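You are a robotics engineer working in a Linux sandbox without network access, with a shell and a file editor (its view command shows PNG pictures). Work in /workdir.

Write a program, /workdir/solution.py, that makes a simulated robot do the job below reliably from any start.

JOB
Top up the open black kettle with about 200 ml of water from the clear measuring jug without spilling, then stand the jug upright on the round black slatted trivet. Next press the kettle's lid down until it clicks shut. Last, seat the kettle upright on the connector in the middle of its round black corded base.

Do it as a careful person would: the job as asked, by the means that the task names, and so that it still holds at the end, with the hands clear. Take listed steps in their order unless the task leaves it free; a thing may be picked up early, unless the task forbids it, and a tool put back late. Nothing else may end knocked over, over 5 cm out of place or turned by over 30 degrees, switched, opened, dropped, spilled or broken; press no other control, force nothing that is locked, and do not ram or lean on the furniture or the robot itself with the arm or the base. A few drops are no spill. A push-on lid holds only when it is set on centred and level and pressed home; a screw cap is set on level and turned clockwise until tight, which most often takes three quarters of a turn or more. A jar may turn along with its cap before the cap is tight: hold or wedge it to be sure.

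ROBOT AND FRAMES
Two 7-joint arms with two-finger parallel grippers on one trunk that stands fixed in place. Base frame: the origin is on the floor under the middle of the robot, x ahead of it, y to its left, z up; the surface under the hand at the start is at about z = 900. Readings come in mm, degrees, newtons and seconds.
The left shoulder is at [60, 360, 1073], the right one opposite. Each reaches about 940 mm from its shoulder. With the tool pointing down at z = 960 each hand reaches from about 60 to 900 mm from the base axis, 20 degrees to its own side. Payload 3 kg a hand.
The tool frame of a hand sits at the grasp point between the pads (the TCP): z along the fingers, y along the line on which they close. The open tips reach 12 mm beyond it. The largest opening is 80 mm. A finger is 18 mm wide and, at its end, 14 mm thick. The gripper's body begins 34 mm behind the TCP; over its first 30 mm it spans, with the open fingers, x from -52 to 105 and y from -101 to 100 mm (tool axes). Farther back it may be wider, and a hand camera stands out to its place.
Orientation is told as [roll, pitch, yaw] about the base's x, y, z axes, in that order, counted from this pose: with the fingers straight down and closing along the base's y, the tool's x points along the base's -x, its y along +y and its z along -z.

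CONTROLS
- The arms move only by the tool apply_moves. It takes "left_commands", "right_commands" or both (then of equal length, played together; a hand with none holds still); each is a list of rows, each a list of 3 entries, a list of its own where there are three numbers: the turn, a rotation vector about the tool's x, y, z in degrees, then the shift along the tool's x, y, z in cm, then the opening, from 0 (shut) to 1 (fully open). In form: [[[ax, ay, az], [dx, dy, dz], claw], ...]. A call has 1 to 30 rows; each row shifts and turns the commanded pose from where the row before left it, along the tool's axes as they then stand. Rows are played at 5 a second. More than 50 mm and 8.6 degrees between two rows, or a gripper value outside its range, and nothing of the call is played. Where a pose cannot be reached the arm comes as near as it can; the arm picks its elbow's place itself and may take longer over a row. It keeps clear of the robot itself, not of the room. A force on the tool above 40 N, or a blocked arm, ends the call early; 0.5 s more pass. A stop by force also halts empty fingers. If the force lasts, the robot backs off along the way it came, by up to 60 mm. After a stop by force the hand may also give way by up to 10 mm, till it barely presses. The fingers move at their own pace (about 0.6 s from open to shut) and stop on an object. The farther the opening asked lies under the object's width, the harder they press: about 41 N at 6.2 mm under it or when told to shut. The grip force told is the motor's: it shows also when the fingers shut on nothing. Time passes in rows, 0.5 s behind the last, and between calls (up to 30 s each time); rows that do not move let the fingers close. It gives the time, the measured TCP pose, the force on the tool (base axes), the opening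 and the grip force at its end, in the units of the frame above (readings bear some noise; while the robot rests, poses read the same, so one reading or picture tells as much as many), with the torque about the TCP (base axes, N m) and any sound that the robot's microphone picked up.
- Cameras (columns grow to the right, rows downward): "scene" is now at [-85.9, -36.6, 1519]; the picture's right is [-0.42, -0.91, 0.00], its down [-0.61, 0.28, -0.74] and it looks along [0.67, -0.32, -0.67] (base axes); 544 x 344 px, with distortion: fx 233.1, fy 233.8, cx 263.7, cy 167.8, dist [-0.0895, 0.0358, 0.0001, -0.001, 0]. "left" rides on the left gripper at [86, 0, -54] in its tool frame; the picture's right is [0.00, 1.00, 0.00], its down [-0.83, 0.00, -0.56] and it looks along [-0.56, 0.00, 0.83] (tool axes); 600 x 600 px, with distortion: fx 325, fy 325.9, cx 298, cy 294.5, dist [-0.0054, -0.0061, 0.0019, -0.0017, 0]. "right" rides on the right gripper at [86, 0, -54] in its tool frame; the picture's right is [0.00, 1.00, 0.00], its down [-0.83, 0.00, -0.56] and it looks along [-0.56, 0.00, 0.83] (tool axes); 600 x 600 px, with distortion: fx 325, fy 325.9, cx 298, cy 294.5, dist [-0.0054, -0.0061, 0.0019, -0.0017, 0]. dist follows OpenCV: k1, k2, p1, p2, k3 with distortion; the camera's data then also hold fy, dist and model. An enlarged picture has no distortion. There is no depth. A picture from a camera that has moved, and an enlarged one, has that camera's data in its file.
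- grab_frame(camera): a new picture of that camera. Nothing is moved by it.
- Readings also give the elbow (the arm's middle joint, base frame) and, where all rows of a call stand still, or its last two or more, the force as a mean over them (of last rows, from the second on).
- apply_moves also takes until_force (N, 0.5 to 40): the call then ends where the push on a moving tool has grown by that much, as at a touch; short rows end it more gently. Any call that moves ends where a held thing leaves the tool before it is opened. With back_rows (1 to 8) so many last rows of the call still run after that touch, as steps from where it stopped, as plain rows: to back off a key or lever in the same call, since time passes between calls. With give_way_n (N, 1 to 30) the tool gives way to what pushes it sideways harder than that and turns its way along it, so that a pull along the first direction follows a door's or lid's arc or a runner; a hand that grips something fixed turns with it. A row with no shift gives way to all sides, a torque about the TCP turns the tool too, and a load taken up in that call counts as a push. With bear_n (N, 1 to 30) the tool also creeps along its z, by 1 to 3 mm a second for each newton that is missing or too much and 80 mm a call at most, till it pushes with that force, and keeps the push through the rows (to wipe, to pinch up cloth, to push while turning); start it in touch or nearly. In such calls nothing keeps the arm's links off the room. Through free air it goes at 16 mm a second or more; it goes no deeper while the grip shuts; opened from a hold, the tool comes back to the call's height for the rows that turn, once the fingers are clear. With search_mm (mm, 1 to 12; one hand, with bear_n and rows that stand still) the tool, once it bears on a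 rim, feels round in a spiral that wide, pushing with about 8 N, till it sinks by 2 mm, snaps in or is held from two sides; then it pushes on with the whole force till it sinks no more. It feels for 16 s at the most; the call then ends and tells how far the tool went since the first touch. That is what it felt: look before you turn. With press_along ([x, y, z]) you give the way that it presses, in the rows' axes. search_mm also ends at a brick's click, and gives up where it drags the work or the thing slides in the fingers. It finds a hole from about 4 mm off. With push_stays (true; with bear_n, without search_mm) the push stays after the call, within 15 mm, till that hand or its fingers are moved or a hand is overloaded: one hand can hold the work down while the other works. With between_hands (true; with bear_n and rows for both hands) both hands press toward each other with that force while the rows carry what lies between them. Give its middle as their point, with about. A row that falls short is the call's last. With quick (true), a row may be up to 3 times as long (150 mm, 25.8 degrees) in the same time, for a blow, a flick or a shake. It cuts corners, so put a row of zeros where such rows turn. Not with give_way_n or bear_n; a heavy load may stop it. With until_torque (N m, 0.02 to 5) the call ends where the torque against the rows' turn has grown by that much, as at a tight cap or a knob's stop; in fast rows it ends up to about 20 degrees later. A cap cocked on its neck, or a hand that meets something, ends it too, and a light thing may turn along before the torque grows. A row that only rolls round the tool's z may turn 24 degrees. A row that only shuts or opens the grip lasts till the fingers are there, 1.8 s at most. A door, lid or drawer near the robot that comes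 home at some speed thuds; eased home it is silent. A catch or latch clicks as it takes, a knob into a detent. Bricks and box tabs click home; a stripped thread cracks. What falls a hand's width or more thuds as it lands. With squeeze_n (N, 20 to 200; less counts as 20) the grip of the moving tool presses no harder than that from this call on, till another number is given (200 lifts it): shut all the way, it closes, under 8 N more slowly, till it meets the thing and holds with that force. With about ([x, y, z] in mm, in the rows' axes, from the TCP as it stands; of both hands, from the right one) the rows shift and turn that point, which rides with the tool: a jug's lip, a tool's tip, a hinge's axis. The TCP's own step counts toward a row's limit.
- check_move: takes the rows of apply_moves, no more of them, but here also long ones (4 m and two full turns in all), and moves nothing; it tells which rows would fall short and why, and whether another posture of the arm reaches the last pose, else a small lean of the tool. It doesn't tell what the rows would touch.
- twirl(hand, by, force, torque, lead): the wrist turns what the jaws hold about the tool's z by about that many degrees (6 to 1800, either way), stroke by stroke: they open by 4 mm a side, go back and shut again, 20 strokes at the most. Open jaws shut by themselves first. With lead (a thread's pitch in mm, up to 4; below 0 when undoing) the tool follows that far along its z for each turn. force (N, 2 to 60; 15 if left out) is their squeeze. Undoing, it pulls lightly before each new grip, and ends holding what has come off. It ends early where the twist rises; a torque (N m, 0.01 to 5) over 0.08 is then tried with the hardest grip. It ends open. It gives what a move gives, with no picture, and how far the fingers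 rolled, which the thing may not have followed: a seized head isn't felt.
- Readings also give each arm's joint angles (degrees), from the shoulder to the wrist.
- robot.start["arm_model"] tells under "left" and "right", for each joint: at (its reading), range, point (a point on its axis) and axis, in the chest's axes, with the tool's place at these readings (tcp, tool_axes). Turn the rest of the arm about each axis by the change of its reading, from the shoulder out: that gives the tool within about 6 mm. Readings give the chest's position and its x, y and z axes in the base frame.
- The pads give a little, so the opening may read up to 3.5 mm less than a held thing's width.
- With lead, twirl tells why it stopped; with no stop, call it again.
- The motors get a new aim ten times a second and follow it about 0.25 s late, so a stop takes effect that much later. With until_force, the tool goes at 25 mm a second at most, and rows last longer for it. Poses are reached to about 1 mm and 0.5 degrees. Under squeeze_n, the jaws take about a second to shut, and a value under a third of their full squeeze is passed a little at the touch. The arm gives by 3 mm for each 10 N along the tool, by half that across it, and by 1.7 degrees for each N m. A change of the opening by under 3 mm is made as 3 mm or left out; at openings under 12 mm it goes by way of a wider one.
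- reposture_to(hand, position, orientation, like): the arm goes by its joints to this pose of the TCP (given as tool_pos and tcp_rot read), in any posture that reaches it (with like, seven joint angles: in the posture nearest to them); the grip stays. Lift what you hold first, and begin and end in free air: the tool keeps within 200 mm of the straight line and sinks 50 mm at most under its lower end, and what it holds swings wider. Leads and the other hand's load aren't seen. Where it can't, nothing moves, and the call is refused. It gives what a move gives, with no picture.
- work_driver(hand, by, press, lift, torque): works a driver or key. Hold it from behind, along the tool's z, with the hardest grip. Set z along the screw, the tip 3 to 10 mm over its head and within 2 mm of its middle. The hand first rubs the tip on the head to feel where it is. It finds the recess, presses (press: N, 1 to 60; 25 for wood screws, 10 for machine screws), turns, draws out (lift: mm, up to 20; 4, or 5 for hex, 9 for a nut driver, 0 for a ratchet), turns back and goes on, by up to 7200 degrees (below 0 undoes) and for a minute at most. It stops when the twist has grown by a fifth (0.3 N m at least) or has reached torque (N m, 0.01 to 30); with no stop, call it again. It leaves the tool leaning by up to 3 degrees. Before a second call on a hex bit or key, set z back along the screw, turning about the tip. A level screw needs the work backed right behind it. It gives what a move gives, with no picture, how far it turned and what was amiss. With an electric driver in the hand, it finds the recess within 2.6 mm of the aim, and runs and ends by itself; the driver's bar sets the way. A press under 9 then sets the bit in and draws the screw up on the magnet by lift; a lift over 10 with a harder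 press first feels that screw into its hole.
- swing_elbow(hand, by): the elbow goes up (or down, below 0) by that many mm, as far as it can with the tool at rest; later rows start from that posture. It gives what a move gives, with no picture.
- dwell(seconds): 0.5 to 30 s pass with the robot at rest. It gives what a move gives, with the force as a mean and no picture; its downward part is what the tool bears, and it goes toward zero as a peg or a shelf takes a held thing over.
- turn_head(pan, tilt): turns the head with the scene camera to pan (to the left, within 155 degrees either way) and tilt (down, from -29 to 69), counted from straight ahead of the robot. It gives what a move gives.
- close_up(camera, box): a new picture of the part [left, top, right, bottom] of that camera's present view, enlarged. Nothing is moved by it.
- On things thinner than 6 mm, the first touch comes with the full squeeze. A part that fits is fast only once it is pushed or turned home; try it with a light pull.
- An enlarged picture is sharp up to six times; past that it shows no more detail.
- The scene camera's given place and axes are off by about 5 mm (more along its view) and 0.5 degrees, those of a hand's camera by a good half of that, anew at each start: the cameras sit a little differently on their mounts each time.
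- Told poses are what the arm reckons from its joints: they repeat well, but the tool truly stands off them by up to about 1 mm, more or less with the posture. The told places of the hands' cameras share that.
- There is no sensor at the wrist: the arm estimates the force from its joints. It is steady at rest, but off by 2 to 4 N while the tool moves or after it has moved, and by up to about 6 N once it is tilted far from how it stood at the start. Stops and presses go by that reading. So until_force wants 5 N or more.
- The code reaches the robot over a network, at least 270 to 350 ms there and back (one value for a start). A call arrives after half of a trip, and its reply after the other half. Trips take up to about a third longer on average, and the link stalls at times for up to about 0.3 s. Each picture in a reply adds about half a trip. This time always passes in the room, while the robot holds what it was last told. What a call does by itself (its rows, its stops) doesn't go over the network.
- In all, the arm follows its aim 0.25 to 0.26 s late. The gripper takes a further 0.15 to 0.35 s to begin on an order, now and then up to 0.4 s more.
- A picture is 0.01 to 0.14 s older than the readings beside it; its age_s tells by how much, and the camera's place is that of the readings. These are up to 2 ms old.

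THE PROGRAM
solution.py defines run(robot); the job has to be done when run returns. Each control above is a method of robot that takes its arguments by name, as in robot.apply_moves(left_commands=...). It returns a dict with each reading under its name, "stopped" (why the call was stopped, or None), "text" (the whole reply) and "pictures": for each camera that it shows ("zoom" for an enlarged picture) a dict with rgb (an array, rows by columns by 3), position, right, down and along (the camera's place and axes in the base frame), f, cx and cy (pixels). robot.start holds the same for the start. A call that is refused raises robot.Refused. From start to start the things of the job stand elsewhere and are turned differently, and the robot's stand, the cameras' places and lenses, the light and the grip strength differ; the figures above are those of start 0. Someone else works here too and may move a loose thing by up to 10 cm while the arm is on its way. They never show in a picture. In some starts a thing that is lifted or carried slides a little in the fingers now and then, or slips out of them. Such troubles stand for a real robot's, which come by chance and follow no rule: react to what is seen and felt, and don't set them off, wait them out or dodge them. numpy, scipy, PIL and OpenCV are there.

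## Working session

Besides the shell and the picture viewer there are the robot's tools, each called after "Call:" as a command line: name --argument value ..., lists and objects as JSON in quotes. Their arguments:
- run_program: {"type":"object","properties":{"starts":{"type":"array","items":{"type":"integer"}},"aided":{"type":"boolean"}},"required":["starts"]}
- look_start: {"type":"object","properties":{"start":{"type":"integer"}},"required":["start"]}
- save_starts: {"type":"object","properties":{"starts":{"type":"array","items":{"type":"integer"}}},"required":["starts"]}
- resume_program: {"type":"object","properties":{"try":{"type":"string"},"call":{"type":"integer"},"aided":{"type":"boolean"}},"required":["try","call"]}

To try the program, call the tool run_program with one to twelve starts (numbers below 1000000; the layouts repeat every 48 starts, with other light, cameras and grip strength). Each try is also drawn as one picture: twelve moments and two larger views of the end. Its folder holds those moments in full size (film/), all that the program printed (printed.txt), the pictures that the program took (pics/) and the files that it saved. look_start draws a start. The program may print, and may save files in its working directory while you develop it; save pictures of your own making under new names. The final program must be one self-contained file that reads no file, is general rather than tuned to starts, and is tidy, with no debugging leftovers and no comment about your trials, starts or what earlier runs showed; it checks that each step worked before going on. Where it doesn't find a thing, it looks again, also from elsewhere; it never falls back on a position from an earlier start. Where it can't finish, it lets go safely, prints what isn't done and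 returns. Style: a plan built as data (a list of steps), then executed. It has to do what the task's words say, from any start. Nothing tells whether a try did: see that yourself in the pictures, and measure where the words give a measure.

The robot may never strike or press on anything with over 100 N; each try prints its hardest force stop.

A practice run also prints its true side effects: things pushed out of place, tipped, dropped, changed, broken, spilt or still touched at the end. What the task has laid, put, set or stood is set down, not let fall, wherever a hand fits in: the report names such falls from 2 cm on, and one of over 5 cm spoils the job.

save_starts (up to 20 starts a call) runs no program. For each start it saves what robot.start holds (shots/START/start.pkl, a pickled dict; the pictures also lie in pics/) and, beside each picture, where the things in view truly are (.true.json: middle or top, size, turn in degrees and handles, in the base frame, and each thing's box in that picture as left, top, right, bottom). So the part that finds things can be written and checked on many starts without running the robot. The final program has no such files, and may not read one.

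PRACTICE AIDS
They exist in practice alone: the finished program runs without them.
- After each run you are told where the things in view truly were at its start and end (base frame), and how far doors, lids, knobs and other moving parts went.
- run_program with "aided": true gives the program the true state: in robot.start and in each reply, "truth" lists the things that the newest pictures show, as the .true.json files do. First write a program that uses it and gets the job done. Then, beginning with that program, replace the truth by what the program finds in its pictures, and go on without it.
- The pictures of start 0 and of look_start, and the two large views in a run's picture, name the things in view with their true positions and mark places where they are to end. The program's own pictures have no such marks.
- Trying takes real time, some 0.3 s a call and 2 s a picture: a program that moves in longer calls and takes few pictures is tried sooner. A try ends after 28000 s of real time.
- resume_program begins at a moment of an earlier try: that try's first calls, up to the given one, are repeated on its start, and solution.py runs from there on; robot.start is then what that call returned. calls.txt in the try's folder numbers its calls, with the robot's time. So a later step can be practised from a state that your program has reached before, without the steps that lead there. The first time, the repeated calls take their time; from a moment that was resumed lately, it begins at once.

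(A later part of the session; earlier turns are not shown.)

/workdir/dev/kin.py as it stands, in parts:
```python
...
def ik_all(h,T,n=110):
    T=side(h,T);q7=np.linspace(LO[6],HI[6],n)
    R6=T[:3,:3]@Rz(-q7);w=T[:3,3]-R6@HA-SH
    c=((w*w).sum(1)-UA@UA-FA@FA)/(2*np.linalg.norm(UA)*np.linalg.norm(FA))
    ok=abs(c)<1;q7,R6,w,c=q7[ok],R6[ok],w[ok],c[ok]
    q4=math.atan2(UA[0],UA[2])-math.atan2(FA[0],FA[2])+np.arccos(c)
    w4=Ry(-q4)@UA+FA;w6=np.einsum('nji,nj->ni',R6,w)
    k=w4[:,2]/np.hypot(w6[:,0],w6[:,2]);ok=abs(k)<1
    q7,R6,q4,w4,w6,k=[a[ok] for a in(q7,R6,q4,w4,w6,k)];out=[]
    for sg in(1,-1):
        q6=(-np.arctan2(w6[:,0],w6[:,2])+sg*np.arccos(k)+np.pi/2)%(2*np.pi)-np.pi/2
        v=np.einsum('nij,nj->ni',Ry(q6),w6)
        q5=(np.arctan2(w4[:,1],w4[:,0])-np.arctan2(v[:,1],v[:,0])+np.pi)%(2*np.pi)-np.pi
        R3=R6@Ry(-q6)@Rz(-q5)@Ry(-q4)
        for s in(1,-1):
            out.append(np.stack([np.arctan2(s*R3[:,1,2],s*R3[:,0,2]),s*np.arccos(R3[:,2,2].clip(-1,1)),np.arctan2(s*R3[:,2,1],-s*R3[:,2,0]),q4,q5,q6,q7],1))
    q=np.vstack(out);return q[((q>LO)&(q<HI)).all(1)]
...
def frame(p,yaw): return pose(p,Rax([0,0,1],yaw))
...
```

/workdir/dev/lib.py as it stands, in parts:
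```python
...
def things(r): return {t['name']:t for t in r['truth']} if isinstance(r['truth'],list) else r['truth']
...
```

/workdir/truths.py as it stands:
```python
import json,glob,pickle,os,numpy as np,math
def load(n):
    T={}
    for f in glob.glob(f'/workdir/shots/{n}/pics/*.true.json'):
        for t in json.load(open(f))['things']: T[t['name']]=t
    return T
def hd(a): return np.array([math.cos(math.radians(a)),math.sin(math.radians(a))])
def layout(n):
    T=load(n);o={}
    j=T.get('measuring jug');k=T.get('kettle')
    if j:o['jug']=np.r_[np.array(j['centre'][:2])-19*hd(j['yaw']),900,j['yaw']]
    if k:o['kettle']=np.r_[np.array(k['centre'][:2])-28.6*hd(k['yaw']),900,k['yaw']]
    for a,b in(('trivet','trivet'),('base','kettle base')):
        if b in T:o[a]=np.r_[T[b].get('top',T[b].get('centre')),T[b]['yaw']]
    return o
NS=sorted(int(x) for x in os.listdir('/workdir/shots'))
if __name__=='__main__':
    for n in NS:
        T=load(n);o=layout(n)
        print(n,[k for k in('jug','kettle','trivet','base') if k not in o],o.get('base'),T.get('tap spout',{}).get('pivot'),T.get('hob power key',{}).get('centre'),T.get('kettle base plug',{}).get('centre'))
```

View /workdir/v/m.png

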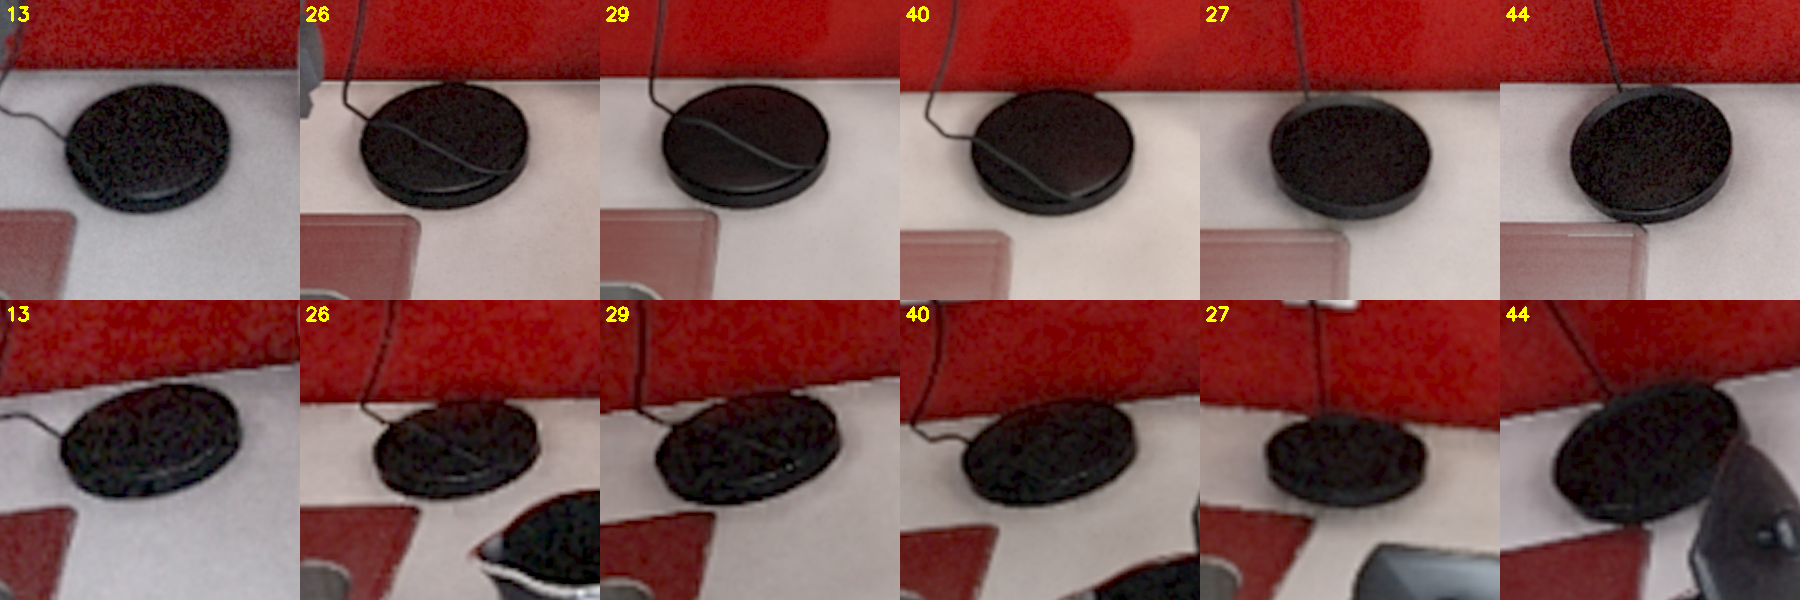

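```bash
mkdir -p /workdir/src && cd /workdir && cat > src/a_geom.py <<'EOF'
"""Top up the kettle from the jug, stand the jug on the trivet, shut the lid, seat the kettle.

Lengths are in mm, angles in degrees, volumes in ml. A pose is a 4x4 matrix in the base frame.
A place is (x, y, z, yaw, tilt): a thing's own x points to its handle, and tilt lowers its spout.
"""
import math

import cv2
import numpy as np
from scipy.optimize import brentq
from scipy.spatial.transform import Rotation

COUNTER = 900.0
UP = np.array([0.0, 0.0, 1.0])
TOOL_DOWN = np.diag([-1.0, 1.0, -1.0])


class Trouble(Exception):
    """A step did not work out."""


# ---------------------------------------------------------------- geometry

def unit(v):
    return np.asarray(v, float) / np.linalg.norm(v, axis=-1, keepdims=True)


def wrap(angle):
    return (angle + 180.0) % 360.0 - 180.0


def heading(angle):
    a = np.radians(angle)
    return np.stack([np.cos(a), np.sin(a), 0 * a], -1)


def bearing(v):
    return math.degrees(math.atan2(v[1], v[0]))


def about(axis, angle):
    """Rotation matrices about the x, y or z axis (0, 1, 2), for one angle or an array of them."""
    a = np.radians(angle)
    i, j = (axis + 1) % 3, (axis + 2) % 3
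    r = np.zeros(np.shape(a) + (3, 3))
    r[..., axis, axis] = 1
    r[..., i, i] = r[..., j, j] = np.cos(a)
    r[..., j, i] = np.sin(a)
    r[..., i, j] = -r[..., j, i]
    return r


def pose(position, rotation=np.eye(3)):
    t = np.zeros(np.broadcast_shapes(np.shape(position)[:-1], rotation.shape[:-2]) + (4, 4))
    t[..., :3, :3], t[..., :3, 3], t[..., 3, 3] = rotation, position, 1
    return t


def pose_at(place):
    place = np.asarray(place, float)
    return pose(place[..., :3], about(2, place[..., 3]) @ about(1, -place[..., 4]))


def place_of(t):
    return np.r_[t[:3, 3], bearing(t[:3, 0]), math.degrees(math.asin(t[2, 0]))]


def moved(place, by):
    return np.r_[place[:3] + by, place[3:]]


def carry(t, points):
    """Points given in the frame t, in the frame that t is given in."""
    return points @ np.swapaxes(t[..., :3, :3], -1, -2) + t[..., None, :3, 3]


def turn_between(a, b):
    return Rotation.from_matrix(a[:3, :3].T @ b[:3, :3]).as_rotvec(degrees=True)


def lean(t):
    return math.degrees(math.acos(min(1.0, t[2, 2])))


EOF
cat > src/b_arm.py <<'EOF'
# ---------------------------------------------------------------- the arms
# The model is the right arm's; the left arm is its mirror image.

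JOINT_LOW = np.array([-164.0, -99, -164, 6, -164, -33, -209])
JOINT_HIGH = np.array([164.0, 99, 164, 174, 164, 179, 119])
SHOULDER = np.array([60.0, -360, 1073])
UPPER_ARM = np.array([82.5, 0, 316])
FOREARM = np.array([-82.5, 0, 384])
WRIST = np.array([-88.0, 0, 207])
MIRROR = {"right": np.ones(3), "left": np.array([1.0, -1, 1])}
OTHER = {"right": "left", "left": "right"}
CAMERA_MOUNT = pose([86, 0, -54], np.array([[0, -0.8275, -0.5615], [1, 0, 0], [0, -0.5615, 0.8275]]))
# Balls (x, y, z, radius) round the hand, in the tool frame.
HAND_BALLS = np.array([[0, -62, -66, 44], [0, 0, -66, 44], [0, 62, -66, 44], [80, 0, -66, 36],
                       [0, -36, -8, 22], [0, 36, -8, 22]], float)
NO_BALLS = np.zeros((0, 4))


def mirrored(hand, t):
    m = np.r_[MIRROR[hand], 1]
    return t * m[:, None] * m


def links(q):
    """The axes of the seven links and the places of elbow, wrist and TCP."""
    axes = [about(2, q[..., 0])]
    for i in range(1, 7):
        axes.append(axes[-1] @ about(1 if i % 2 else 2, q[..., i]))
    elbow = SHOULDER + axes[2] @ UPPER_ARM
    wrist = elbow + axes[3] @ FOREARM
    return axes, elbow, wrist, wrist + axes[5] @ WRIST


def tool_at(hand, q):
    axes, _, _, tcp = links(q)
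    return mirrored(hand, pose(tcp, axes[6]))


def postures(hand, tool, samples=110):
    """Joint angles that reach a tool pose, for an even spread of the last joint."""
    tool = mirrored(hand, tool)
    q7 = np.linspace(JOINT_LOW[6], JOINT_HIGH[6], samples)
    r6 = tool[:3, :3] @ about(2, -q7)
    reach = tool[:3, 3] - r6 @ WRIST - SHOULDER
    a, b = np.linalg.norm(UPPER_ARM), np.linalg.norm(FOREARM)
    straight = bearing(UPPER_ARM[[2, 0]]) - bearing(FOREARM[[2, 0]])
    with np.errstate(invalid="ignore"):
        q4 = straight + np.degrees(np.arccos(((reach ** 2).sum(1) - a * a - b * b) / (2 * a * b)))
        w4 = about(1, -q4) @ UPPER_ARM + FOREARM
        w6 = np.einsum("nji,nj->ni", r6, reach)
        spread = np.arccos(w4[:, 2] / np.hypot(w6[:, 0], w6[:, 2]))
        found = []
        for sign in (1, -1):
            q6 = wrap(np.degrees(sign * spread - np.arctan2(w6[:, 0], w6[:, 2])) - 90) + 90
            w5 = np.einsum("nij,nj->ni", about(1, q6), w6)
            q5 = wrap(np.degrees(np.arctan2(w4[:, 1], w4[:, 0]) - np.arctan2(w5[:, 1], w5[:, 0])))
            r3 = r6 @ about(1, -q6) @ about(2, -q5) @ about(1, -q4)
            for s in (1, -1):
                q123 = np.degrees([np.arctan2(s * r3[:, 1, 2], s * r3[:, 0, 2]),
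                                   s * np.arccos(r3[:, 2, 2].clip(-1, 1)),
                                   np.arctan2(s * r3[:, 2, 1], -s * r3[:, 2, 0])])
                found.append(np.column_stack([*q123, q4, q5, q6, q7]))
    q = np.vstack(found)
    return q[((q > JOINT_LOW) & (q < JOINT_HIGH)).all(1)]


def step_toward(hand, q, tools):
    """One least-motion step of the joints toward tool poses, as the robot makes it, and the gap it had."""
    tools = mirrored(hand, tools)
    axes, elbow, wrist, tcp = links(q)
    spin = np.stack([axes[i][..., 1 if i % 2 else 2] for i in range(7)], 1)
    arms = tcp[:, None] - np.stack([SHOULDER + 0 * tcp] * 3 + [elbow, wrist, wrist, tcp], 1)
    jacobian = np.concatenate([np.cross(spin, arms) / 1000, spin], 2)
    turn = np.cross(axes[6], tools[..., :3, :3], axis=-2).sum(-1) / 2
    gap = np.concatenate([(tools[..., :3, 3] - tcp) / 1000, turn], 1)
    pull = np.linalg.solve(np.swapaxes(jacobian, 1, 2) @ jacobian + 1e-5 * np.eye(6), gap[..., None])
    return q + np.degrees(jacobian @ pull)[..., 0], 1000 * np.linalg.norm(gap, axis=1)


def balls_in(t, balls):
    centres = carry(t, balls[:, :3])
    return np.concatenate([centres, np.broadcast_to(balls[:, 3:], centres.shape[:-1] + (1,))], -1)


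def arm_balls(hand, q):
    """Balls round the links, and the tool pose."""
    axes, elbow, wrist, tcp = links(q)
    upper, lower = SHOULDER + 316 * axes[2][..., 2], wrist - 384 * axes[3][..., 2]
    flange = tcp - 207 * axes[6][..., 2]
    centres = np.stack([(SHOULDER + upper) / 2, (upper + elbow) / 2, elbow, 0.75 * lower + 0.25 * wrist,
                        (lower + wrist) / 2, 0.25 * lower + 0.75 * wrist, wrist, flange,
                        tcp - 130 * axes[6][..., 2]], -2) * MIRROR[hand]
    radii = np.broadcast_to([70.0, 75, 90, 65, 75, 90, 90, 70, 55], centres.shape[:-1])
    return np.concatenate([centres, radii[..., None]], -1), mirrored(hand, pose(tcp, axes[6]))


def gap_to_posts(balls, posts):
    """Least distance from balls to upright cylinders (x, y, top, radius)."""
    d = balls[..., None, :3] - posts[:, :3]
    side = np.hypot(d[..., 0], d[..., 1]) - posts[:, 3]
    outside = np.hypot(np.maximum(side, 0), np.maximum(d[..., 2], 0))
    return (outside - balls[..., 3:]).min((-1, -2), initial=999)


def gap_to_balls(balls, others):
    d = np.linalg.norm(balls[..., None, :3] - others[:, :3], axis=-1)
    return (d - others[:, 3] - balls[..., 3:]).min((-1, -2), initial=999)


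class Room:
    """What one arm has to keep clear of: posts by name, and the balls round the other arm."""

    def __init__(self, hand, posts, other_arm=NO_BALLS):
        self.hand, self.posts, self.other_arm = hand, posts, other_arm

    def ease(self, q, load=NO_BALLS, touching=()):
        """How much room postures leave, at the joints' limits and round the arm: under 0 there is none."""
        arm, tool = arm_balls(self.hand, q)
        hand = balls_in(tool, np.vstack([HAND_BALLS, load]))
        everything = np.vstack(list(self.posts.values()))
        untouched = np.vstack([p for name, p in self.posts.items() if name not in touching])
        gap = np.minimum.reduce([
            gap_to_posts(arm, everything) - 10,
            gap_to_posts(hand, untouched),
            gap_to_balls(np.concatenate([arm, hand], -2), self.other_arm) - 20,
            gap_to_balls(hand, np.array([[*SHOULDER * MIRROR[self.hand], 130]])),
            (arm[..., 2] - arm[..., 3]).min(-1) - COUNTER - 20])
        joints = np.minimum(q - JOINT_LOW, JOINT_HIGH - q).min(-1) - 3
        return np.minimum.reduce([gap / 2, joints, q[..., 3] - 28])


def best_route(room, starts, first, legs, width=60):
    """The start posture and the way points, leg by leg, that leave the most room.

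    The tool rides at leg["grip"] on a frame that goes from place to place, beginning at `first`.
    leg["ways"](place) lists the ways on from a place. Returns (score, posture, ways) or None.
    """
    beam = [(20.0, 0.0, q, q, np.asarray(first, float), []) for q in starts]
    for leg in legs:
        trials = [(entry, np.array(way, float)) for entry in beam for way in leg["ways"](entry[4])]
        if not trials:
            return None
        ease, cost, q = (np.array([entry[i] for entry, _ in trials]) for i in (0, 1, 3))
        points = np.array([np.vstack([entry[4], way]) for entry, way in trials])
        alive = np.arange(len(trials))
        for k in range(1, points.shape[1]):
            span = points[:, k] - points[:, k - 1]
            length = np.maximum(np.linalg.norm(span[:, :3], axis=1) / 45, abs(span[:, 3:]).max(1) / 9)
            steps = np.ceil(length).astype(int)
            for i in range(1, steps.max() + 1):
                go = alive[steps[alive] >= i]
                if not len(go):
                    break
                tools = pose_at(points[go, k - 1] + span[go] * (i / steps[go])[:, None]) @ leg["grip"]
                reached = step_toward(room.hand, q[go], tools)[0]
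                reached, gap = step_toward(room.hand, reached, tools)
                jump = abs(reached - q[go]).max(1)
                here = room.ease(reached, leg.get("load", NO_BALLS), leg.get("touching", ()))
                ease[go] = np.minimum.reduce([ease[go], here, 40 - gap, 45 - jump])
                cost[go] += jump / 150
                q[go] = reached
                alive = alive[ease[alive] > 0]
        best = alive[np.argsort((cost - ease)[alive])[:width]]
        beam = [(ease[i], cost[i], trials[i][0][2], q[i], points[i, -1], trials[i][0][5] + [points[i, 1:]])
                for i in best]
    return (beam[0][0] - beam[0][1], beam[0][2], beam[0][5]) if beam else None


EOF
cat > src/c_things.py <<'EOF'
# ---------------------------------------------------------------- the things and the ways to handle them

JUG_LIP = np.array([-72.5, 0.0, 145.0])
KETTLE_RIM = 196.0
TRIVET_TOP = COUNTER + 18
KETTLE_SEAT = 19.0
# Upright cylinders (x, y, top, radius) round each thing, in its own frame.
POSTS = {
    "jug": [[0, 0, 145, 62], [-55, 0, 145, 20], [85, 0, 137, 20]],
    "kettle": [[0, 0, 200, 74], [-62, 0, 198, 20], [112, 0, 190, 28], [52, -97, 40, 18]],
    "open lid": [[58, -42, 296, 16], [58, 0, 316, 24], [58, 42, 296, 16]],
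    "trivet": [[0, 0, 18, 90]],
    "base": [[0, 0, 24, 90]],
}
# Balls (x, y, z, radius) round what is carried, in its own frame.
JUG_BALLS = np.array([[0, 0, 45, 62], [0, 0, 105, 68], [95, 0, 45, 22]], float)
KETTLE_BALLS = np.array([[0, 0, 55, 86], [0, 0, 145, 80], [120, 0, 60, 25], [52, -97, 22, 20]], float)


def room_posts(things, lid_open):
    """Posts round the things, the robot's mast, and the stretches where taller kitchen things stand."""
    posts = {}
    for name, t in things.items():
        own = POSTS[name] + (POSTS["open lid"] if name == "kettle" and lid_open else [])
        posts[name] = balls_in(t, np.array(own, float))
    x, y = things["base"][:2, 3]
    tap = max(540.0, y + 250)
    posts["mast"] = np.array([[-110, 0, 1650, 110]], float)
    posts["tap"] = np.array([[a, tap + 90, 1265, 110] for a in (560, 680, 800)], float)
    posts["back row"] = np.array([[max(x + 60, 930), y - b, 1110, 70] for b in range(230, 1000, 110)], float)
    posts["wall"] = np.array([[max(x + 90, 950) + 5000, 0, 3000, 5000]], float)
    return posts


def handle_grip(pitch):
    """The tool across the top bar of the jug's handle, with the camera over the jug."""
    return pose([79, 0, 129], about(1, pitch) @ TOOL_DOWN)


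def side_grip(angle):
    """The tool level, one finger through the kettle's handle and one over it, with the camera outward."""
    z, x = -heading(angle), heading(angle - 90 * np.sign(angle))
    return pose([88, 0, 178], np.column_stack([x, np.cross(z, x), z]))


def backed(place, grip, distance):
    """The place at which the tool has drawn back along its fingers."""
    return moved(place, -distance * (pose_at(place) @ grip)[:3, 2])


def jug_at_lip(lip, yaw, tilt):
    return np.r_[lip - pose_at([0, 0, 0, yaw, tilt])[:3, :3] @ JUG_LIP, yaw, tilt]


def pouring_place(kettle, yaw, tilt):
    """The tilted jug with its lip over the kettle's mouth, as low as its wall allows and away from the lid."""
    aside = kettle[:3, :3] @ [-14 * abs(math.sin(math.radians(yaw - place_of(kettle)[3]))), 0, 0]
    out = np.interp(tilt, [0, 35, 48], [70, 35, 22])
    over = np.interp(tilt, [0, 35, 48, 60, 72], [165, 85, 52, 36, 26])
    return jug_at_lip(kettle[:3, 3] + aside + out * heading(yaw) + (KETTLE_RIM + over) * UP, yaw, tilt)


def nearby_turns(start, goal):
    """The goal yaw, reached from the start yaw one way round or the other."""
    short = wrap(goal - start)
    return [start + short] + ([start + short - 360 * np.sign(short)] if abs(short) > 90 else [])


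def ways_to_kettle(kettle, place):
    spout = place_of(kettle)[3] + 180
    for offset in range(-90, 91, 15):
        for yaw in nearby_turns(place[3], spout + offset):
            ready = pouring_place(kettle, yaw, 20)
            for z in (ready[2], COUNTER + 350):
                yield [np.r_[place[:2], z, place[3], 20], np.r_[ready[:2], z, ready[3:]], ready]


def ways_to_pour(kettle, place):
    yield [pouring_place(kettle, place[3], tilt) for tilt in (35, 48, 60, 80, 48, 20)]


def ways_to_trivet(trivet, place):
    for turn in range(-180, 181, 30):
        for z in (place[2], COUNTER + 350):
            goal = np.r_[trivet[:2, 3], z, place[3] + turn, 0]
            yield [np.r_[place[:2], z, place[3:]], goal, np.r_[goal[:2], TRIVET_TOP + 45, goal[3:]]]


def ways_to_base(base, place):
    z = base[2, 3] + KETTLE_SEAT + 35
    for turn in range(-240, 241, 10):
        goal = np.r_[base[:2, 3], z, place[3] + turn, 0]
        for near in (0.5, None):
            if near:
                half = (place + goal) / 2
                yield [np.r_[half[:2], z, half[3:]], goal]
            else:
                yield [np.r_[(2 * place[:2] + goal[:2]) / 3, z, goal[3:]], goal]


def leg(ways, grip, balls=NO_BALLS, touching=()):
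    return {"ways": ways, "grip": grip, "load": balls_in(np.linalg.inv(grip), balls), "touching": touching}


def jug_legs(things, grip):
    kettle, trivet = things["kettle"], things["trivet"]
    return [
        leg(lambda p: [[backed(p, grip, -80), moved(backed(p, grip, -80), 40 * UP)]], grip, touching=["jug"]),
        leg(lambda p: ways_to_kettle(kettle, p), grip, JUG_BALLS, ["jug"]),
        leg(lambda p: ways_to_pour(kettle, p), grip, touching=["jug"]),
        leg(lambda p: ways_to_trivet(trivet, p), grip, JUG_BALLS, ["jug", "trivet"]),
        leg(lambda p: [[moved(p, -45 * UP), backed(moved(p, -45 * UP), grip, 80)]], grip, touching=["jug"]),
    ]


def kettle_legs(things, grip):
    return [
        leg(lambda p: [[backed(p, grip, -80), moved(backed(p, grip, -80), 40 * UP)]], grip, touching=["kettle"]),
        leg(lambda p: ways_to_base(things["base"], p), grip, KETTLE_BALLS, ["kettle", "base", "wall"]),
        leg(lambda p: [[moved(p, -35 * UP), backed(moved(p, -35 * UP), grip, 80)]], grip, touching=["kettle"]),
    ]


EOF
cat > tplan.py <<'EOF'
import sys,time
for f in('a_geom','b_arm','c_things'): exec(open(f'src/{f}.py').read())
from truths import layout,NS
np.set_printoptions(suppress=True,precision=0,linewidth=200)
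def things_of(n):
    o=layout(n);return {k:pose_at([v[0],v[1],900,v[3],0]) for k,v in o.items()}
def starts(room,tool,touching,n=30):
    q=postures(room.hand,tool,60)
    if not len(q): return q
    q=q[room.ease(q,touching=touching)>0]
    return q[np.linspace(0,len(q)-1,min(n,len(q))).astype(int)]
if __name__=='__main__':
  for n in NS:
    T=things_of(n);t=time.time()
    room=Room('right',room_posts(T,True));g=handle_grip(35);p=backed(place_of(T['jug']),g,80)
    r=best_route(room,starts(room,pose_at(p)@g,['jug']),p,jug_legs(T,g))
    s=f'{n} jug yaw {p[3]:.0f} ket yaw {place_of(T["kettle"])[3]:.0f} '
    s+= 'NONE' if r is None else f'score {r[0]:.1f} q {r[1]} az {r[2][1][-1][3]:.0f} z {r[2][1][0][2]:.0f} end {r[2][3][-1][3]:.0f}'
    s+=f' {time.time()-t:.1f}s |';t=time.time()
    T['jug']=pose_at([*T['trivet'][:2,3],918,0 if r is None else r[2][3][-1][3],0])
    room=Room('left',room_posts(T,False))
    for a in(55,-55,70,-70):
        g=side_grip(a);p=backed(place_of(T['kettle']),g,80)
        r=best_route(room,starts(room,pose_at(p)@g,['kettle']),p,kettle_legs(T,g))
        s+=f' {a}:'+('-' if r is None else f'{r[0]:.1f}')
    print(s,f'{time.time()-t:.1f}s',flush=True)
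EOF
timeout 570 python tplan.py
```

```text
0 jug yaw -107 ket yaw -48 NONE 0.4s | 55:- -55:- 70:- -70:- 0.2s
1 jug yaw -38 ket yaw -111 NONE 0.3s | 55:- -55:- 70:- -70:- 0.1s
2 jug yaw 88 ket yaw -146 score 6.5 q [-69.  57. 119. 132. -59. 120. -20.] az -41 z 1104 end -11 0.3s | 55:0.7 -55:- 70:- -70:- 0.1s
3 jug yaw 171 ket yaw 43 NONE 0.0s | 55:- -55:- 70:- -70:- 0.2s
4 jug yaw -176 ket yaw 69 NONE 0.0s | 55:- -55:- 70:4.4 -70:- 0.2s
5 jug yaw -21 ket yaw -63 NONE 0.4s | 55:- -55:- 70:- -70:- 0.1s
6 jug yaw 106 ket yaw 122 score 7.2 q [-57.  56. 134. 145. -42. 117.  -9.] az 212 z 1104 end 152 0.6s | 55:- -55:- 70:- -70:- 0.0s
7 jug yaw 122 ket yaw 161 score 2.0 q [-80.  32. 144. 140. -44.  93. -42.] az -49 z 1104 end -79 0.4s | 55:- -55:- 70:- -70:9.8 0.3s
8 jug yaw -109 ket yaw -5 score 0.1 q [-27. -25. -19. 141.  24.  79.  58.] az 160 z 1104 end 130 0.4s | 55:- -55:- 70:- -70:- 0.0s
9 jug yaw -114 ket yaw -87 NONE 0.0s | 55:- -55:- 70:- -70:- 0.1s
10 jug yaw 70 ket yaw -41 NONE 0.0s | 55:- -55:- 70:- -70:- 0.1s
11 jug yaw 45 ket yaw -67 score 7.6 q [  3. -21.  10. 136. -15.  94. -31.] az 173 z 1104 end 143 0.4s | 55:- -55:- 70:- -70:- 0.1s
12 jug yaw 157 ket yaw 137 NONE 0.0s | 55:- -55:- 70:- -70:- 0.0s
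13 jug yaw -59 ket yaw 10 score 2.5 q [ 34. -44. -42. 147.   3.  85.  63.] az 130 z 1250 end 190 0.4s | 55:- -55:- 70:- -70:- 0.2s
14 jug yaw -142 ket yaw 81 NONE 0.1s | 55:- -55:11.8 70:3.8 -70:14.7 0.5s
15 jug yaw -61 ket yaw 122 score 1.7 q [-109.  -15.   74.  117.   27.  101.   19.] az -58 z 1104 end -88 0.3s | 55:- -55:- 70:- -70:- 0.0s
16 jug yaw -68 ket yaw 76 score 8.7 q [ 13. -15. -39. 128.  14.  90.  41.] az -44 z 1104 end -74 0.4s | 55:- -55:11.6 70:0.2 -70:14.5 0.5s
17 jug yaw -120 ket yaw 137 NONE 0.0s | 55:- -55:- 70:- -70:9.1 0.3s
18 jug yaw -47 ket yaw 15 score 6.6 q [ 49. -50. -52. 144.  -6.  91.  63.] az 135 z 1250 end 195 0.5s | 55:- -55:- 70:- -70:- 0.3s
20 jug yaw -16 ket yaw -53 score -1.0 q [-65.  86. 113.  97. -48. 131.  69.] az 187 z 1104 end 127 0.4s | 55:0.7 -55:-0.3 70:7.5 -70:- 0.6s
21 jug yaw 63 ket yaw -21 score 1.3 q [ 23. -24.  16. 138.  -9.  97. -26.] az 189 z 1250 end 159 0.6s | 55:- -55:- 70:- -70:- 0.2s
22 jug yaw -20 ket yaw 27 score 9.0 q [-101.   74.  111.  117.  -38.  125.   52.] az -63 z 1104 end -93 0.6s | 55:- -55:- 70:- -70:- 0.2s
23 jug yaw -164 ket yaw -61 NONE 0.1s | 55:- -55:- 70:- -70:- 0.0s
24 jug yaw 8 ket yaw 174 score 8.4 q [-60.  35.  84. 101. -21. 110.  24.] az -66 z 1104 end -96 0.3s | 55:- -55:6.9 70:- -70:8.9 0.3s
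25 jug yaw -26 ket yaw 152 score 2.8 q [-89.  74. 110. 118. -33. 115.  69.] az -58 z 1104 end -58 0.4s | 55:- -55:- 70:- -70:7.7 0.2s
26 jug yaw 103 ket yaw -75 NONE 0.2s | 55:- -55:- 70:- -70:- 0.1s
27 jug yaw 178 ket yaw 180 score 1.2 q [  -2.  -51.   33.  166.   18.   29. -165.] az -45 z 1104 end -75 0.2s | 55:- -55:- 70:- -70:- 0.1s
28 jug yaw 69 ket yaw -154 score 5.7 q [-61.  35. 123. 130. -25. 108.   8.] az -64 z 1104 end -64 0.4s | 55:- -55:- 70:- -70:- 0.2s
29 jug yaw -15 ket yaw -43 score 5.1 q [-81.  34.  87. 104. -18. 107.  30.] az 197 z 1104 end 227 0.6s | 55:- -55:- 70:- -70:- 0.0s
30 jug yaw 14 ket yaw -1 score 3.9 q [-58.  38.  92. 106. -22. 109.  30.] az 224 z 1104 end 164 0.6s | 55:- -55:- 70:- -70:- 0.1s
31 jug yaw -10 ket yaw 99 score 12.3 q [ -3.  -9. -11. 123.  -4. 101.  -3.] az -6 z 1104 end -66 0.6s | 55:- -55:11.6 70:- -70:14.6 0.6s
32 jug yaw -11 ket yaw 16 score 7.0 q [-18.  -7.  29. 121.  16.  99.  19.] az 256 z 1104 end 226 0.6s | 55:- -55:- 70:- -70:- 0.1s
33 jug yaw 61 ket yaw -60 NONE 0.2s | 55:11.4 -55:-0.3 70:14.2 -70:- 0.8s
34 jug yaw 136 ket yaw -120 NONE 0.0s | 55:- -55:- 70:- -70:- 0.0s
35 jug yaw -6 ket yaw 119 score 1.8 q [-53.  77. 108. 106. -38. 116.  75.] az -46 z 1104 end -46 0.4s | 55:- -55:11.8 70:- -70:14.8 0.5s
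36 jug yaw 37 ket yaw 170 NONE 0.0s | 55:- -55:- 70:- -70:- 0.1s
37 jug yaw -88 ket yaw 171 NONE 0.3s | 55:- -55:9.7 70:- -70:7.4 0.6s
38 jug yaw -90 ket yaw -177 score 10.3 q [-121.  -46.   61.  130.   48.  114.   13.] az -72 z 1104 end -72 0.5s | 55:- -55:- 70:- -70:4.3 0.2s
39 jug yaw -53 ket yaw -114 NONE 0.3s | 55:- -55:- 70:- -70:- 0.1s
40 jug yaw 79 ket yaw -101 score 5.3 q [ 21. -19.  21. 134. -15.  92. -37.] az 169 z 1250 end 169 0.3s | 55:- -55:- 70:- -70:- 0.1s
41 jug yaw 68 ket yaw 166 NONE 0.0s | 55:- -55:- 70:- -70:- 0.1s
42 jug yaw 71 ket yaw 112 score 10.3 q [ 32. -35. -14. 148. -34.  92. -42.] az 202 z 1250 end 172 0.6s | 55:- -55:11.8 70:- -70:14.7 0.5s
43 jug yaw 96 ket yaw -158 score 12.0 q [ 89. -40. -33. 145. -36. 103. -26.] az -53 z 1104 end -83 0.5s | 55:- -55:- 70:- -70:- 0.2s
44 jug yaw -145 ket yaw -101 NONE 0.0s | 55:- -55:- 70:- -70:- 0.0s
45 jug yaw 25 ket yaw -108 score 0.5 q [ 49. -17. -33. 128. -12. 101.  -3.] az 162 z 1250 end 162 0.3s | 55:- -55:- 70:- -70:- 0.0s
46 jug yaw -152 ket yaw 102 NONE 0.0s | 55:- -55:11.6 70:- -70:10.9 0.6s
47 jug yaw -89 ket yaw 94 score -0.2 q [-23. -49.  -5. 159.  27.  88.  58.] az -11 z 1104 end -71 0.2s | 55:- -55:11.6 70:- -70:14.7 0.5s
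```

```bash
cd /workdir && cat > tstat.py <<'EOF'
from tplan import *
def static(room,tool,load=NO_BALLS,touching=()):
    q=postures(room.hand,tool,160)
    if not len(q): return -99
    return room.ease(q,load,touching).max()
T=things_of(31)
posts={'x':np.array([[-110,0,1650,110.]])}
print('jug grasp static ease by yaw')
yaws=range(-180,180,20);print(' '*24,' '.join('%4d'%y for y in yaws))
for pitch in(0,15,35):
  for x,y in((270,-200),(270,-400),(400,-200),(400,-450),(520,-216),(550,-150),(740,-250)):
    room=Room('right',posts);g=handle_grip(pitch)
    print('pitch %2d %4d %5d     '%(pitch,x,y),' '.join('%4d'%min(static(room,pose_at([x,y,900,a,0])@g),static(room,pose_at(backed(np.array([x,y,900,a,0]),g,80))@g)) for a in yaws))
print('pour')
for pitch in(15,35):
  for x,y in((280,200),(280,0),(420,200),(420,-50),(560,150)):
    g=handle_grip(pitch)
    print('pitch %2d %4d %5d     '%(pitch,x,y),' '.join('%4d'%min(static(room,pose_at(pouring_place(pose_at([x,y,900,a+180,0]),a,t))@g) for t in(20,75)) for a in yaws))
print('kettle')
room=Room('left',posts)
for ang in(55,-55):
  for x,y,z in((280,200,900),(280,0,900),(420,200,900),(420,-50,900),(560,150,900),(700,250,920),(850,250,920),(960,290,920),(1056,442,920)):
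    g=side_grip(ang)
    print('angle %3d %4d %5d    '%(ang,x,y),' '.join('%4d'%min(static(room,pose_at([x,y,z,a,0])@g),static(room,pose_at(backed(np.array([x,y,z,a,0]),g,70))@g)) for a in yaws))
EOF
python tstat.py
```

```text
jug grasp static ease by yaw
                         -180 -160 -140 -120 -100  -80  -60  -40  -20    0   20   40   60   80  100  120  140  160
pitch  0  270  -200        -4   -2   -2   -1   -4    1    4    9   14   16   18   18   17   16   13   10    6    0
pitch  0  270  -400       -99  -99  -99  -16    0    5    8   10   11   11   10    8    5   -1  -17  -99  -99  -99
pitch  0  400  -200        13   11   12   14   13   17   21   27   32   35   35   35   34   31   27   23   19   15
pitch  0  400  -450         9   11   14   18   22   25   29   31   31   31   30   27   24   20   16   12    9    8
pitch  0  520  -216        28   27   28   22   27   37   42   46   51   54   54   53   51   47   43   38   34   30
pitch  0  550  -150        37   36   36   27   23   40   50   55   60   63   64   64   61   58   53   49   43   39
pitch  0  740  -250        58   44   27   25   40   47   38   26   13  -99  -99   14   27   38   49   58   65   66
pitch 15  270  -200       -99  -99  -99  -99  -44    0    6   13   19   24   26   27   27   24   20   15    9   -3
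pitch 15  270  -400       -99  -99  -99  -15    4   12   16   18   19   20   19   16   12    2  -16  -99  -99  -99
pitch 15  400  -200         5    2    2    6   10   18   25   33   39   43   46   45   43   39   33   26   18   11
pitch 15  400  -450         0    4   11   19   26   32   37   40   42   41   39   35   29   22   15    8    2    0
pitch 15  520  -216        20   18   20   17   30   39   48   56   62   65   64   65   61   54   47   39   31   24
pitch 15  550  -150        29   26   27   23   32   45   55   64   59   51   48   50   56   66   59   50   42   34
pitch 15  740  -250        53   46   27   32   46   43   14  -99  -99  -99  -99  -99  -99   18   45   63   64   57
pitch 35  270  -200       -99  -99  -99  -99  -99    0   10   19   27   33   37   39   38   35   29   22    4   -5
pitch 35  270  -400       -99  -99  -99  -13    9   21   26   29   30   31   29   26   20    8  -14  -99  -99  -99
pitch 35  400  -200         0  -99  -99   -2    8   20   32   43   51   57   59   59   56   49   40   29   18    5
pitch 35  400  -450       -99   -2    8   20   31   41   48   53   55   55   51   45   36   26   15    3   -1  -99
pitch 35  520  -216         8    4    8   18   29   43   56   62   46   32   27   35   50   65   53   40   27   16
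pitch 35  550  -150        17   12   14   22   34   47   62   54   29  -99  -99  -99   19   46   66   52   39   27
pitch 35  740  -250        38   38   25   42   52   37  -99  -99  -99  -99  -99  -99  -99  -99   40   69   58   45
pour
pitch 15  280   200        37   34  -99  -99  -99    1    6   13   20   16  -99  -99  -99  -99  -99  -99   21   43
pitch 15  280     0        10   17   31   29   25   18    6   11   19   32   31   30   30   30   32   37   31   17
pitch 15  420   200       -99  -99  -99  -99  -99  -99   14   19  -99  -99  -99  -99  -99  -99  -99  -99  -99   36
pitch 15  420   -50        47   41   26   23   15    9   17   25   36   38   38   36   38   40   44   50   59   53
pitch 15  560   150       -99  -99  -99  -99  -99  -99  -99  -99  -99  -99  -99  -99  -99  -99  -99  -99  -99  -99
pitch 35  280   200         8    0    5   11   11   11    4   13   23  -99  -99  -99  -99  -99  -99  -99  -99   24
pitch 35  280     0       -25   -6   26   24   20   27   13   21   33   42   36   21   14   23   38   45   26   -6
pitch 35  420   200         1  -99  -99  -99  -99  -99   15   20  -99  -99  -99  -99  -99  -99  -99  -99  -99   30
pitch 35  420   -50        41   33   29   26   21   13   25   38   38  -99  -99  -99  -99  -99   36   57   44   41
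pitch 35  560   150       -99  -99  -99  -99  -99  -99  -99  -99  -99  -99  -99  -99  -99  -99  -99  -99  -99  -99
kettle
angle  55  280   200      -22   23   38   33   28   25   23   22   21   16   10    0    0  -99  -99  -99  -52  -40
angle  55  280     0       12   20    9  -99  -99   13   17   17   16   15   11    9   -1  -99   -5  -33  -50  -19
angle  55  420   200       22   38   42   33   19  -99   15   16   17   17   16   14    4    8  -99  -99  -27    0
angle  55  420   -50       35   20  -99  -99  -99  -99  -99  -99   17   16   13    9   20  -99    4    7  -14   14
angle  55  560   150       38   44   41  -99  -99  -99  -99  -99  -99   17   17   15   10   22    0    1    4   19
angle  55  700   250       43   54   34  -99  -99  -99  -99  -99  -99  -99  -99   17   15   10   21  -99   16   25
angle  55  850   250       54   37  -99  -99  -99  -99  -99  -99  -99  -99  -99  -99   17   13   29  -99   17   51
angle  55  960   290       45  -99  -99  -99  -99  -99  -99  -99  -99  -99  -99  -99  -99   12   10  -99   15   54
angle  55 1056   442        4  -99  -99  -99  -99  -99  -99  -99  -99  -99  -99  -99  -99  -99  -99  -99  -99   23
angle -55  280   200      -99  -99  -99  -34  -37    9   39   44   41   38   34   33   44   37   15  -17  -40  -99
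angle -55  280     0      -99  -32  -41  -50  -11   27   25   14  -99  -99   12   38   44   40   21    1    0  -99
angle -55  420   200       -3  -99   -2   -1   16   32   44   44   44   29    8  -99   27   44   44   32   14   -1
angle -55  420   -50      -99   10    4    6   42   36  -99  -99  -99  -99  -99  -99   18   44   44   27    9   10
angle -55  560   150       13  -99    8   18   35   44   44   22  -99  -99  -99  -99  -99  -99   44   44   32   14
angle -55  700   250       26   17  -99   20   41   54   51  -99  -99  -99  -99  -99  -99  -99  -99   33   54   43
angle -55  850   250       54   26  -99   19   54   41  -99  -99  -99  -99  -99  -99  -99  -99  -99  -99   24   54
angle -55  960   290       53   47  -99   14   32  -99  -99  -99  -99  -99  -99  -99  -99  -99  -99  -99  -99   27
angle -55 1056   442      -99   21   15  -99  -99  -99  -99  -99  -99  -99  -99  -99  -99  -99  -99  -99  -99  -99
```

```bash
cd /workdir && cat > tcan.py <<'EOF'
from tplan import *
def jugplan(T,pitch=35):
    room=Room('right',room_posts(T,True));g=handle_grip(pitch);p=backed(place_of(T['jug']),g,80)
    return best_route(room,starts(room,pose_at(p)@g,['jug'],14),p,jug_legs(T,g),30)
def ketplan(T,angs=(55,-55,70,-70)):
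    room=Room('left',room_posts(T,False));out=[]
    for a in angs:
        g=side_grip(a);p=backed(place_of(T['kettle']),g,80)
        r=best_route(room,starts(room,pose_at(p)@g,['kettle'],14),p,kettle_legs(T,g),30);out.append(-9 if r is None else r[0])
    return out
P=lambda x,y,a:pose_at([x,y,900,a,0])
if __name__=='__main__':
    print('kettle yaw ->',list(range(30,211,30)))
    for kx,ky in((350,0),(350,80),(350,160),(420,0),(420,80),(420,160),(490,80)):
        s=''
        for ka in range(30,211,30):
            T={'jug':P(400,-320,-40),'kettle':P(kx,ky,ka),'trivet':P(700,-220,0),'base':P(960,290,0)}
            r=jugplan(T);k=max(ketplan(T,(55,-55)));T['base']=P(1056,442,0);k2=max(ketplan(T,(55,-55)));T['base']=P(680,240,0);k3=max(ketplan(T,(55,-55)))
            s+=' | %3d %3d %3d %3d'%(-9 if r is None else r[0],k,k2,k3)
        print(kx,ky,s,flush=True)
    print('jug yaw',list(range(-120,121,30)))
    for jx,jy in((330,-250),(330,-400),(400,-250),(400,-400),(470,-300)):
        print(jx,jy,[(lambda r:-9 if r is None else round(r[0]))(jugplan({'jug':P(jx,jy,a),'kettle':P(400,60,100),'trivet':P(700,-220,0),'base':P(960,290,0)})) for a in range(-120,121,30)],flush=True)
EOF
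python tcan.py
```

```text
kettle yaw -> [30, 60, 90, 120, 150, 180, 210]
350 0  |   0  -9  -9  -9 |  10  -9  11  11 |  12  11  10  11 |  10  11  11  11 |   1  -9  -9  -9 |   4  -9  -9  -9 |   8  -9  -9   1
350 80  |   1  -9  -9  -9 |  11  -9  11   9 |  12  -9  11  11 |  10   8   9   9 |   1  -9  -9  -9 |   5  -9  -9  -9 |   7  -9  -9   3
350 160  |   1   2   4  11 |  12  -9  -9  11 |   9  -9   5  11 |  11  -9   8  -9 |   1  -9  -9  -9 |   4  -9  -9   4 |  12   0  -9   7
420 0  |   7  -9  -9  -9 |  11  -9   6  10 |   8  11  11  11 |  10   5   9  11 |   1  -9  -9  -9 |   5  -9  -9  -9 |  10  -9  -9  -9
420 80  |   3  -9  -9  -9 |  10  -9  11   4 |  11  -9  11   9 |  11  11  10  11 |   2  -9  -9  -9 |   8  -9  -9  -9 |  12  -9  -9  -9
420 160  |  11  -9  -9  -9 |  12  -9  -9   0 |  10  -9  10  -9 |   1  -9  10  -9 |   2  -9  -9  -9 |   8  -9  -9   6 |  12  -9  -9   9
490 80  |  12  -9  -9  -9 |  10  -9  -9  -9 |  11  -9  11   5 |   2  -9  11  -9 |   8   8   7   8 |  11  -9  -9  -9 |  12  -9  -9  -9
jug yaw [-120, -90, -60, -30, 0, 30, 60, 90, 120]
330 -250 [-9, 3, 12, 12, 12, 12, 12, 12, 12]
330 -400 [-1, 8, 12, 10, 12, 12, 8, 8, -9]
400 -250 [-9, 8, 11, 12, 12, 11, 12, 8, 8]
400 -400 [6, 8, 10, 8, 8, 12, 12, 8, 5]
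470 -300 [8, 8, 11, 11, 8, 8, 12, 11, 8]
```

```bash
cd /workdir && cat > tdbg.py <<'EOF'
from tcan import *
def why(room,q,load=NO_BALLS,touching=()):
    arm,tool=arm_balls(room.hand,q);hand=balls_in(tool,np.vstack([HAND_BALLS,load]));d={}
    for k,p in room.posts.items():
        d['arm-'+k]=(gap_to_posts(arm,p)-10)/2
        if k not in touching: d['hand-'+k]=gap_to_posts(hand,p)/2
    d['floor']=((arm[...,2]-arm[...,3]).min(-1)-920)/2
    d['self']=gap_to_balls(hand,np.array([[*SHOULDER*MIRROR[room.hand],130]]))/2
    for i in range(7): d['q%d'%(i+1)]=min(q[i]-JOINT_LOW[i],JOINT_HIGH[i]-q[i])-3
    d['straight']=q[3]-28
    k=min(d,key=d.get);return '%s %.0f'%(k,d[k])
if __name__=='__main__':
    T={'jug':P(400,-320,-40),'kettle':P(420,80,150),'trivet':P(700,-220,0),'base':P(960,290,0)}
    room=Room('left',room_posts(T,False));g=side_grip(-55)
    for name,pl in(('pre',backed(place_of(T['kettle']),g,80)),('grasp',place_of(T['kettle'])),('base',np.array([960,290,919,180,0])),('base',np.array([960,290,919,200,0]))):
        print(name)
        for q in postures('left',pose_at(pl)@g,40): print('  ',q,why(room,q,touching=['kettle']))
EOF
python tdbg.py
```

```text
pre
   [ -95.   81.   85.  150. -162.  -32. -201.] q6 -2
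   [ -94.   99.   97.  150.  163.  -32. -159.] q2 -3
   [ 121.   47. -135.  173.   97.  125.  -49.] arm-mast -4
   [  85.  -81.  -95.  150. -162.  -32. -201.] q6 -2
   [  86.  -99.  -83.  150.  163.  -32. -159.] q2 -3
   [-59. -47.  45. 173.  97. 125. -49.] arm-mast -4
   [ -8. -34.  -5. 173.  83.  92. -49.] q4 -2
grasp
   [ -81.   85.   85.  150. -162.  -18. -201.] q5 -1
   [ -81.   94.   96.  149.  163.  -18. -159.] q5 -2
   [ -81.   96.   99.  150.  156.  -19. -150.] q2 0
   [ -81.   98.  101.  151.  149.  -19. -142.] q2 -2
   [ -79.   63.   73.  159. -109.  -32.  102.] floor -9
   [ -81.   70.   75.  157. -119.  -26.  111.] floor -7
   [  99.  -85.  -95.  150. -162.  -18. -201.] q5 -1
   [  99.  -94.  -84.  149.  163.  -18. -159.] q5 -2
   [  99.  -96.  -81.  150.  156.  -19. -150.] q2 0
   [  99.  -98.  -79.  151.  149.  -19. -142.] q2 -2
   [ -3. -33.  12. 172. 103.  87. -49.] q4 -1
   [ 101.  -63. -107.  159. -109.  -32.  102.] floor -9
   [  99.  -70. -105.  157. -119.  -26.  111.] floor -7
   [-105.   67.  118.  172.   77.   26.  -49.] q4 -1
   [ 75. -67. -62. 172.  77.  26. -49.] q4 -1
base
   [  4.  39. -13.  82. 112.  69. -32.] arm-tap -7
   [ 30.  51. -52.  84. 135.  85. -24.] arm-tap -7
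   [ 39.  64. -70.  86. 151.  93. -16.] arm-tap -7
   [-150.  -51.  128.   84.  135.   85.  -24.] arm-tap -7
   [-141.  -64.  110.   86.  151.   93.  -16.] arm-tap -7
   [-43.  55.  60.  82.  68.  38. -32.] arm-tap -23
   [-49.  68.  76.  84.  45.  28. -24.] arm-tap -33
   [-51.  76.  83.  86.  29.  23. -16.] arm-tap -36
   [-52.  82.  87.  86.  15.  21.  -7.] arm-tap -38
   [-52.  87.  90.  87.   1.  20.   1.] arm-tap -39
   [-52.  93.  94.  87. -12.  21.  10.] arm-tap -39
   [-51.  99.  98.  86. -26.  23.  18.] arm-tap -38
   [ 137.  -55. -120.   82.   68.   38.  -32.] arm-tap -23
   [ 131.  -68. -104.   84.   45.   28.  -24.] arm-tap -33
   [129. -76. -97.  86.  29.  23. -16.] arm-tap -36
   [128. -82. -93.  86.  15.  21.  -7.] arm-tap -38
   [128. -87. -90.  87.   1.  20.   1.] arm-tap -39
   [128. -93. -86.  87. -12.  21.  10.] arm-tap -39
   [129. -99. -82.  86. -26.  23.  18.] arm-tap -38
base
   [ -35.   83.   76.   53. -146.  -20. -201.] arm-tap -32
   [ -35.   84.   80.   52. -158.  -20. -192.] arm-tap -33
   [ -35.   89.   99.   52.  155.  -20. -159.] arm-tap -32
   [ -35.   91.  103.   54.  143.  -20. -150.] arm-tap -31
   [ -36.   92.  106.   56.  132.  -20. -142.] arm-tap -30
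   [ -36.   94.  110.   59.  121.  -21. -133.] arm-tap -29
   [ -36.   96.  114.   62.  110.  -22. -125.] arm-tap -26
   [-45.  72.  85.  80.  93.   2. -74.] arm-tap -18
   [-38.  51.  60.  83. 110.  20. -66.] arm-tap 3
   [-23.  39.  35.  85. 120.  32. -58.] arm-tap 25
   [  0.  34.   3.  87. 129.  43. -49.] arm-tap 31
   [ 24.  36. -28.  89. 137.  52. -41.] q5 24
   [ 40.  44. -50.  91. 145.  59. -32.] q5 16
   [ 49.  55. -65.  92. 153.  65. -24.] q5 8
   [ 54.  66. -76.  93. 162.  69. -16.] arm-kettle -3
   [ 145.  -83. -104.   53. -146.  -20. -201.] arm-tap -32
   [ 145.  -84. -100.   52. -158.  -20. -192.] arm-tap -33
   [ 145.  -89.  -81.   52.  155.  -20. -159.] arm-tap -32
   [ 145.  -91.  -77.   54.  143.  -20. -150.] arm-tap -31
   [ 144.  -92.  -74.   56.  132.  -20. -142.] arm-tap -30
   [ 144.  -94.  -70.   59.  121.  -21. -133.] arm-tap -29
   [ 144.  -96.  -66.   62.  110.  -22. -125.] arm-tap -26
   [135. -72. -95.  80.  93.   2. -74.] arm-tap -18
   [ 142.  -51. -120.   83.  110.   20.  -66.] arm-tap 3
   [ 157.  -39. -145.   85.  120.   32.  -58.] q1 4
   [-156.  -36.  152.   89.  137.   52.  -41.] q1 5
   [-140.  -44.  130.   91.  145.   59.  -32.] q5 16
   [-131.  -55.  115.   92.  153.   65.  -24.] q5 8
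   [-126.  -66.  104.   93.  162.   69.  -16.] arm-kettle -3
   [-45.  77.  91.  80.  87.  -3. -74.] arm-tap -21
   [-45.  84.  98.  83.  70.  -9. -66.] arm-tap -23
   [-45.  86.  99.  85.  60. -11. -58.] arm-tap -22
   [-45.  87.  98.  87.  51. -11. -49.] arm-tap -21
   [-46.  87.  98.  89.  43. -12. -41.] arm-tap -20
   [-46.  87.  96.  91.  35. -12. -32.] arm-tap -20
   [-46.  87.  95.  92.  27. -12. -24.] arm-tap -19
   [-47.  87.  93.  93.  18. -12. -16.] arm-tap -18
   [-47.  87.  92.  94.  10. -12.  -7.] arm-tap -18
   [-47.  87.  90.  94.   2. -12.   1.] arm-tap -18
   [-47.  86.  88.  94.  -6. -12.  10.] arm-tap -18
   [-47.  86.  86.  94. -14. -12.  18.] arm-tap -19
   [-46.  86.  85.  93. -22. -12.  26.] arm-tap -19
   [-46.  86.  83.  92. -30. -12.  35.] arm-tap -20
   [-46.  86.  82.  90. -38. -12.  43.] arm-tap -21
   [-46.  86.  81.  88. -47. -12.  52.] arm-tap -22
   [-45.  86.  80.  86. -55. -11.  60.] arm-tap -23
   [-45.  88.  80.  84. -65. -10.  69.] arm-tap -24
   [-45.  90.  82.  82. -76.  -8.  77.] arm-tap -26
   [135. -77. -89.  80.  87.  -3. -74.] arm-tap -21
   [135. -84. -82.  83.  70.  -9. -66.] arm-tap -23
   [135. -86. -81.  85.  60. -11. -58.] arm-tap -22
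   [135. -87. -82.  87.  51. -11. -49.] arm-tap -21
   [134. -87. -82.  89.  43. -12. -41.] arm-tap -20
   [134. -87. -84.  91.  35. -12. -32.] arm-tap -20
   [134. -87. -85.  92.  27. -12. -24.] arm-tap -19
   [133. -87. -87.  93.  18. -12. -16.] arm-tap -18
   [133. -87. -88.  94.  10. -12.  -7.] arm-tap -18
   [133. -87. -90.  94.   2. -12.   1.] arm-tap -18
   [133. -86. -92.  94.  -6. -12.  10.] arm-tap -18
   [133. -86. -94.  94. -14. -12.  18.] arm-tap -19
   [134. -86. -95.  93. -22. -12.  26.] arm-tap -19
   [134. -86. -97.  92. -30. -12.  35.] arm-tap -20
   [134. -86. -98.  90. -38. -12.  43.] arm-tap -21
   [134. -86. -99.  88. -47. -12.  52.] arm-tap -22
   [ 135.  -86. -100.   86.  -55.  -11.   60.] arm-tap -23
   [ 135.  -88. -100.   84.  -65.  -10.   69.] arm-tap -24
   [135. -90. -98.  82. -76.  -8.  77.] arm-tap -26
```

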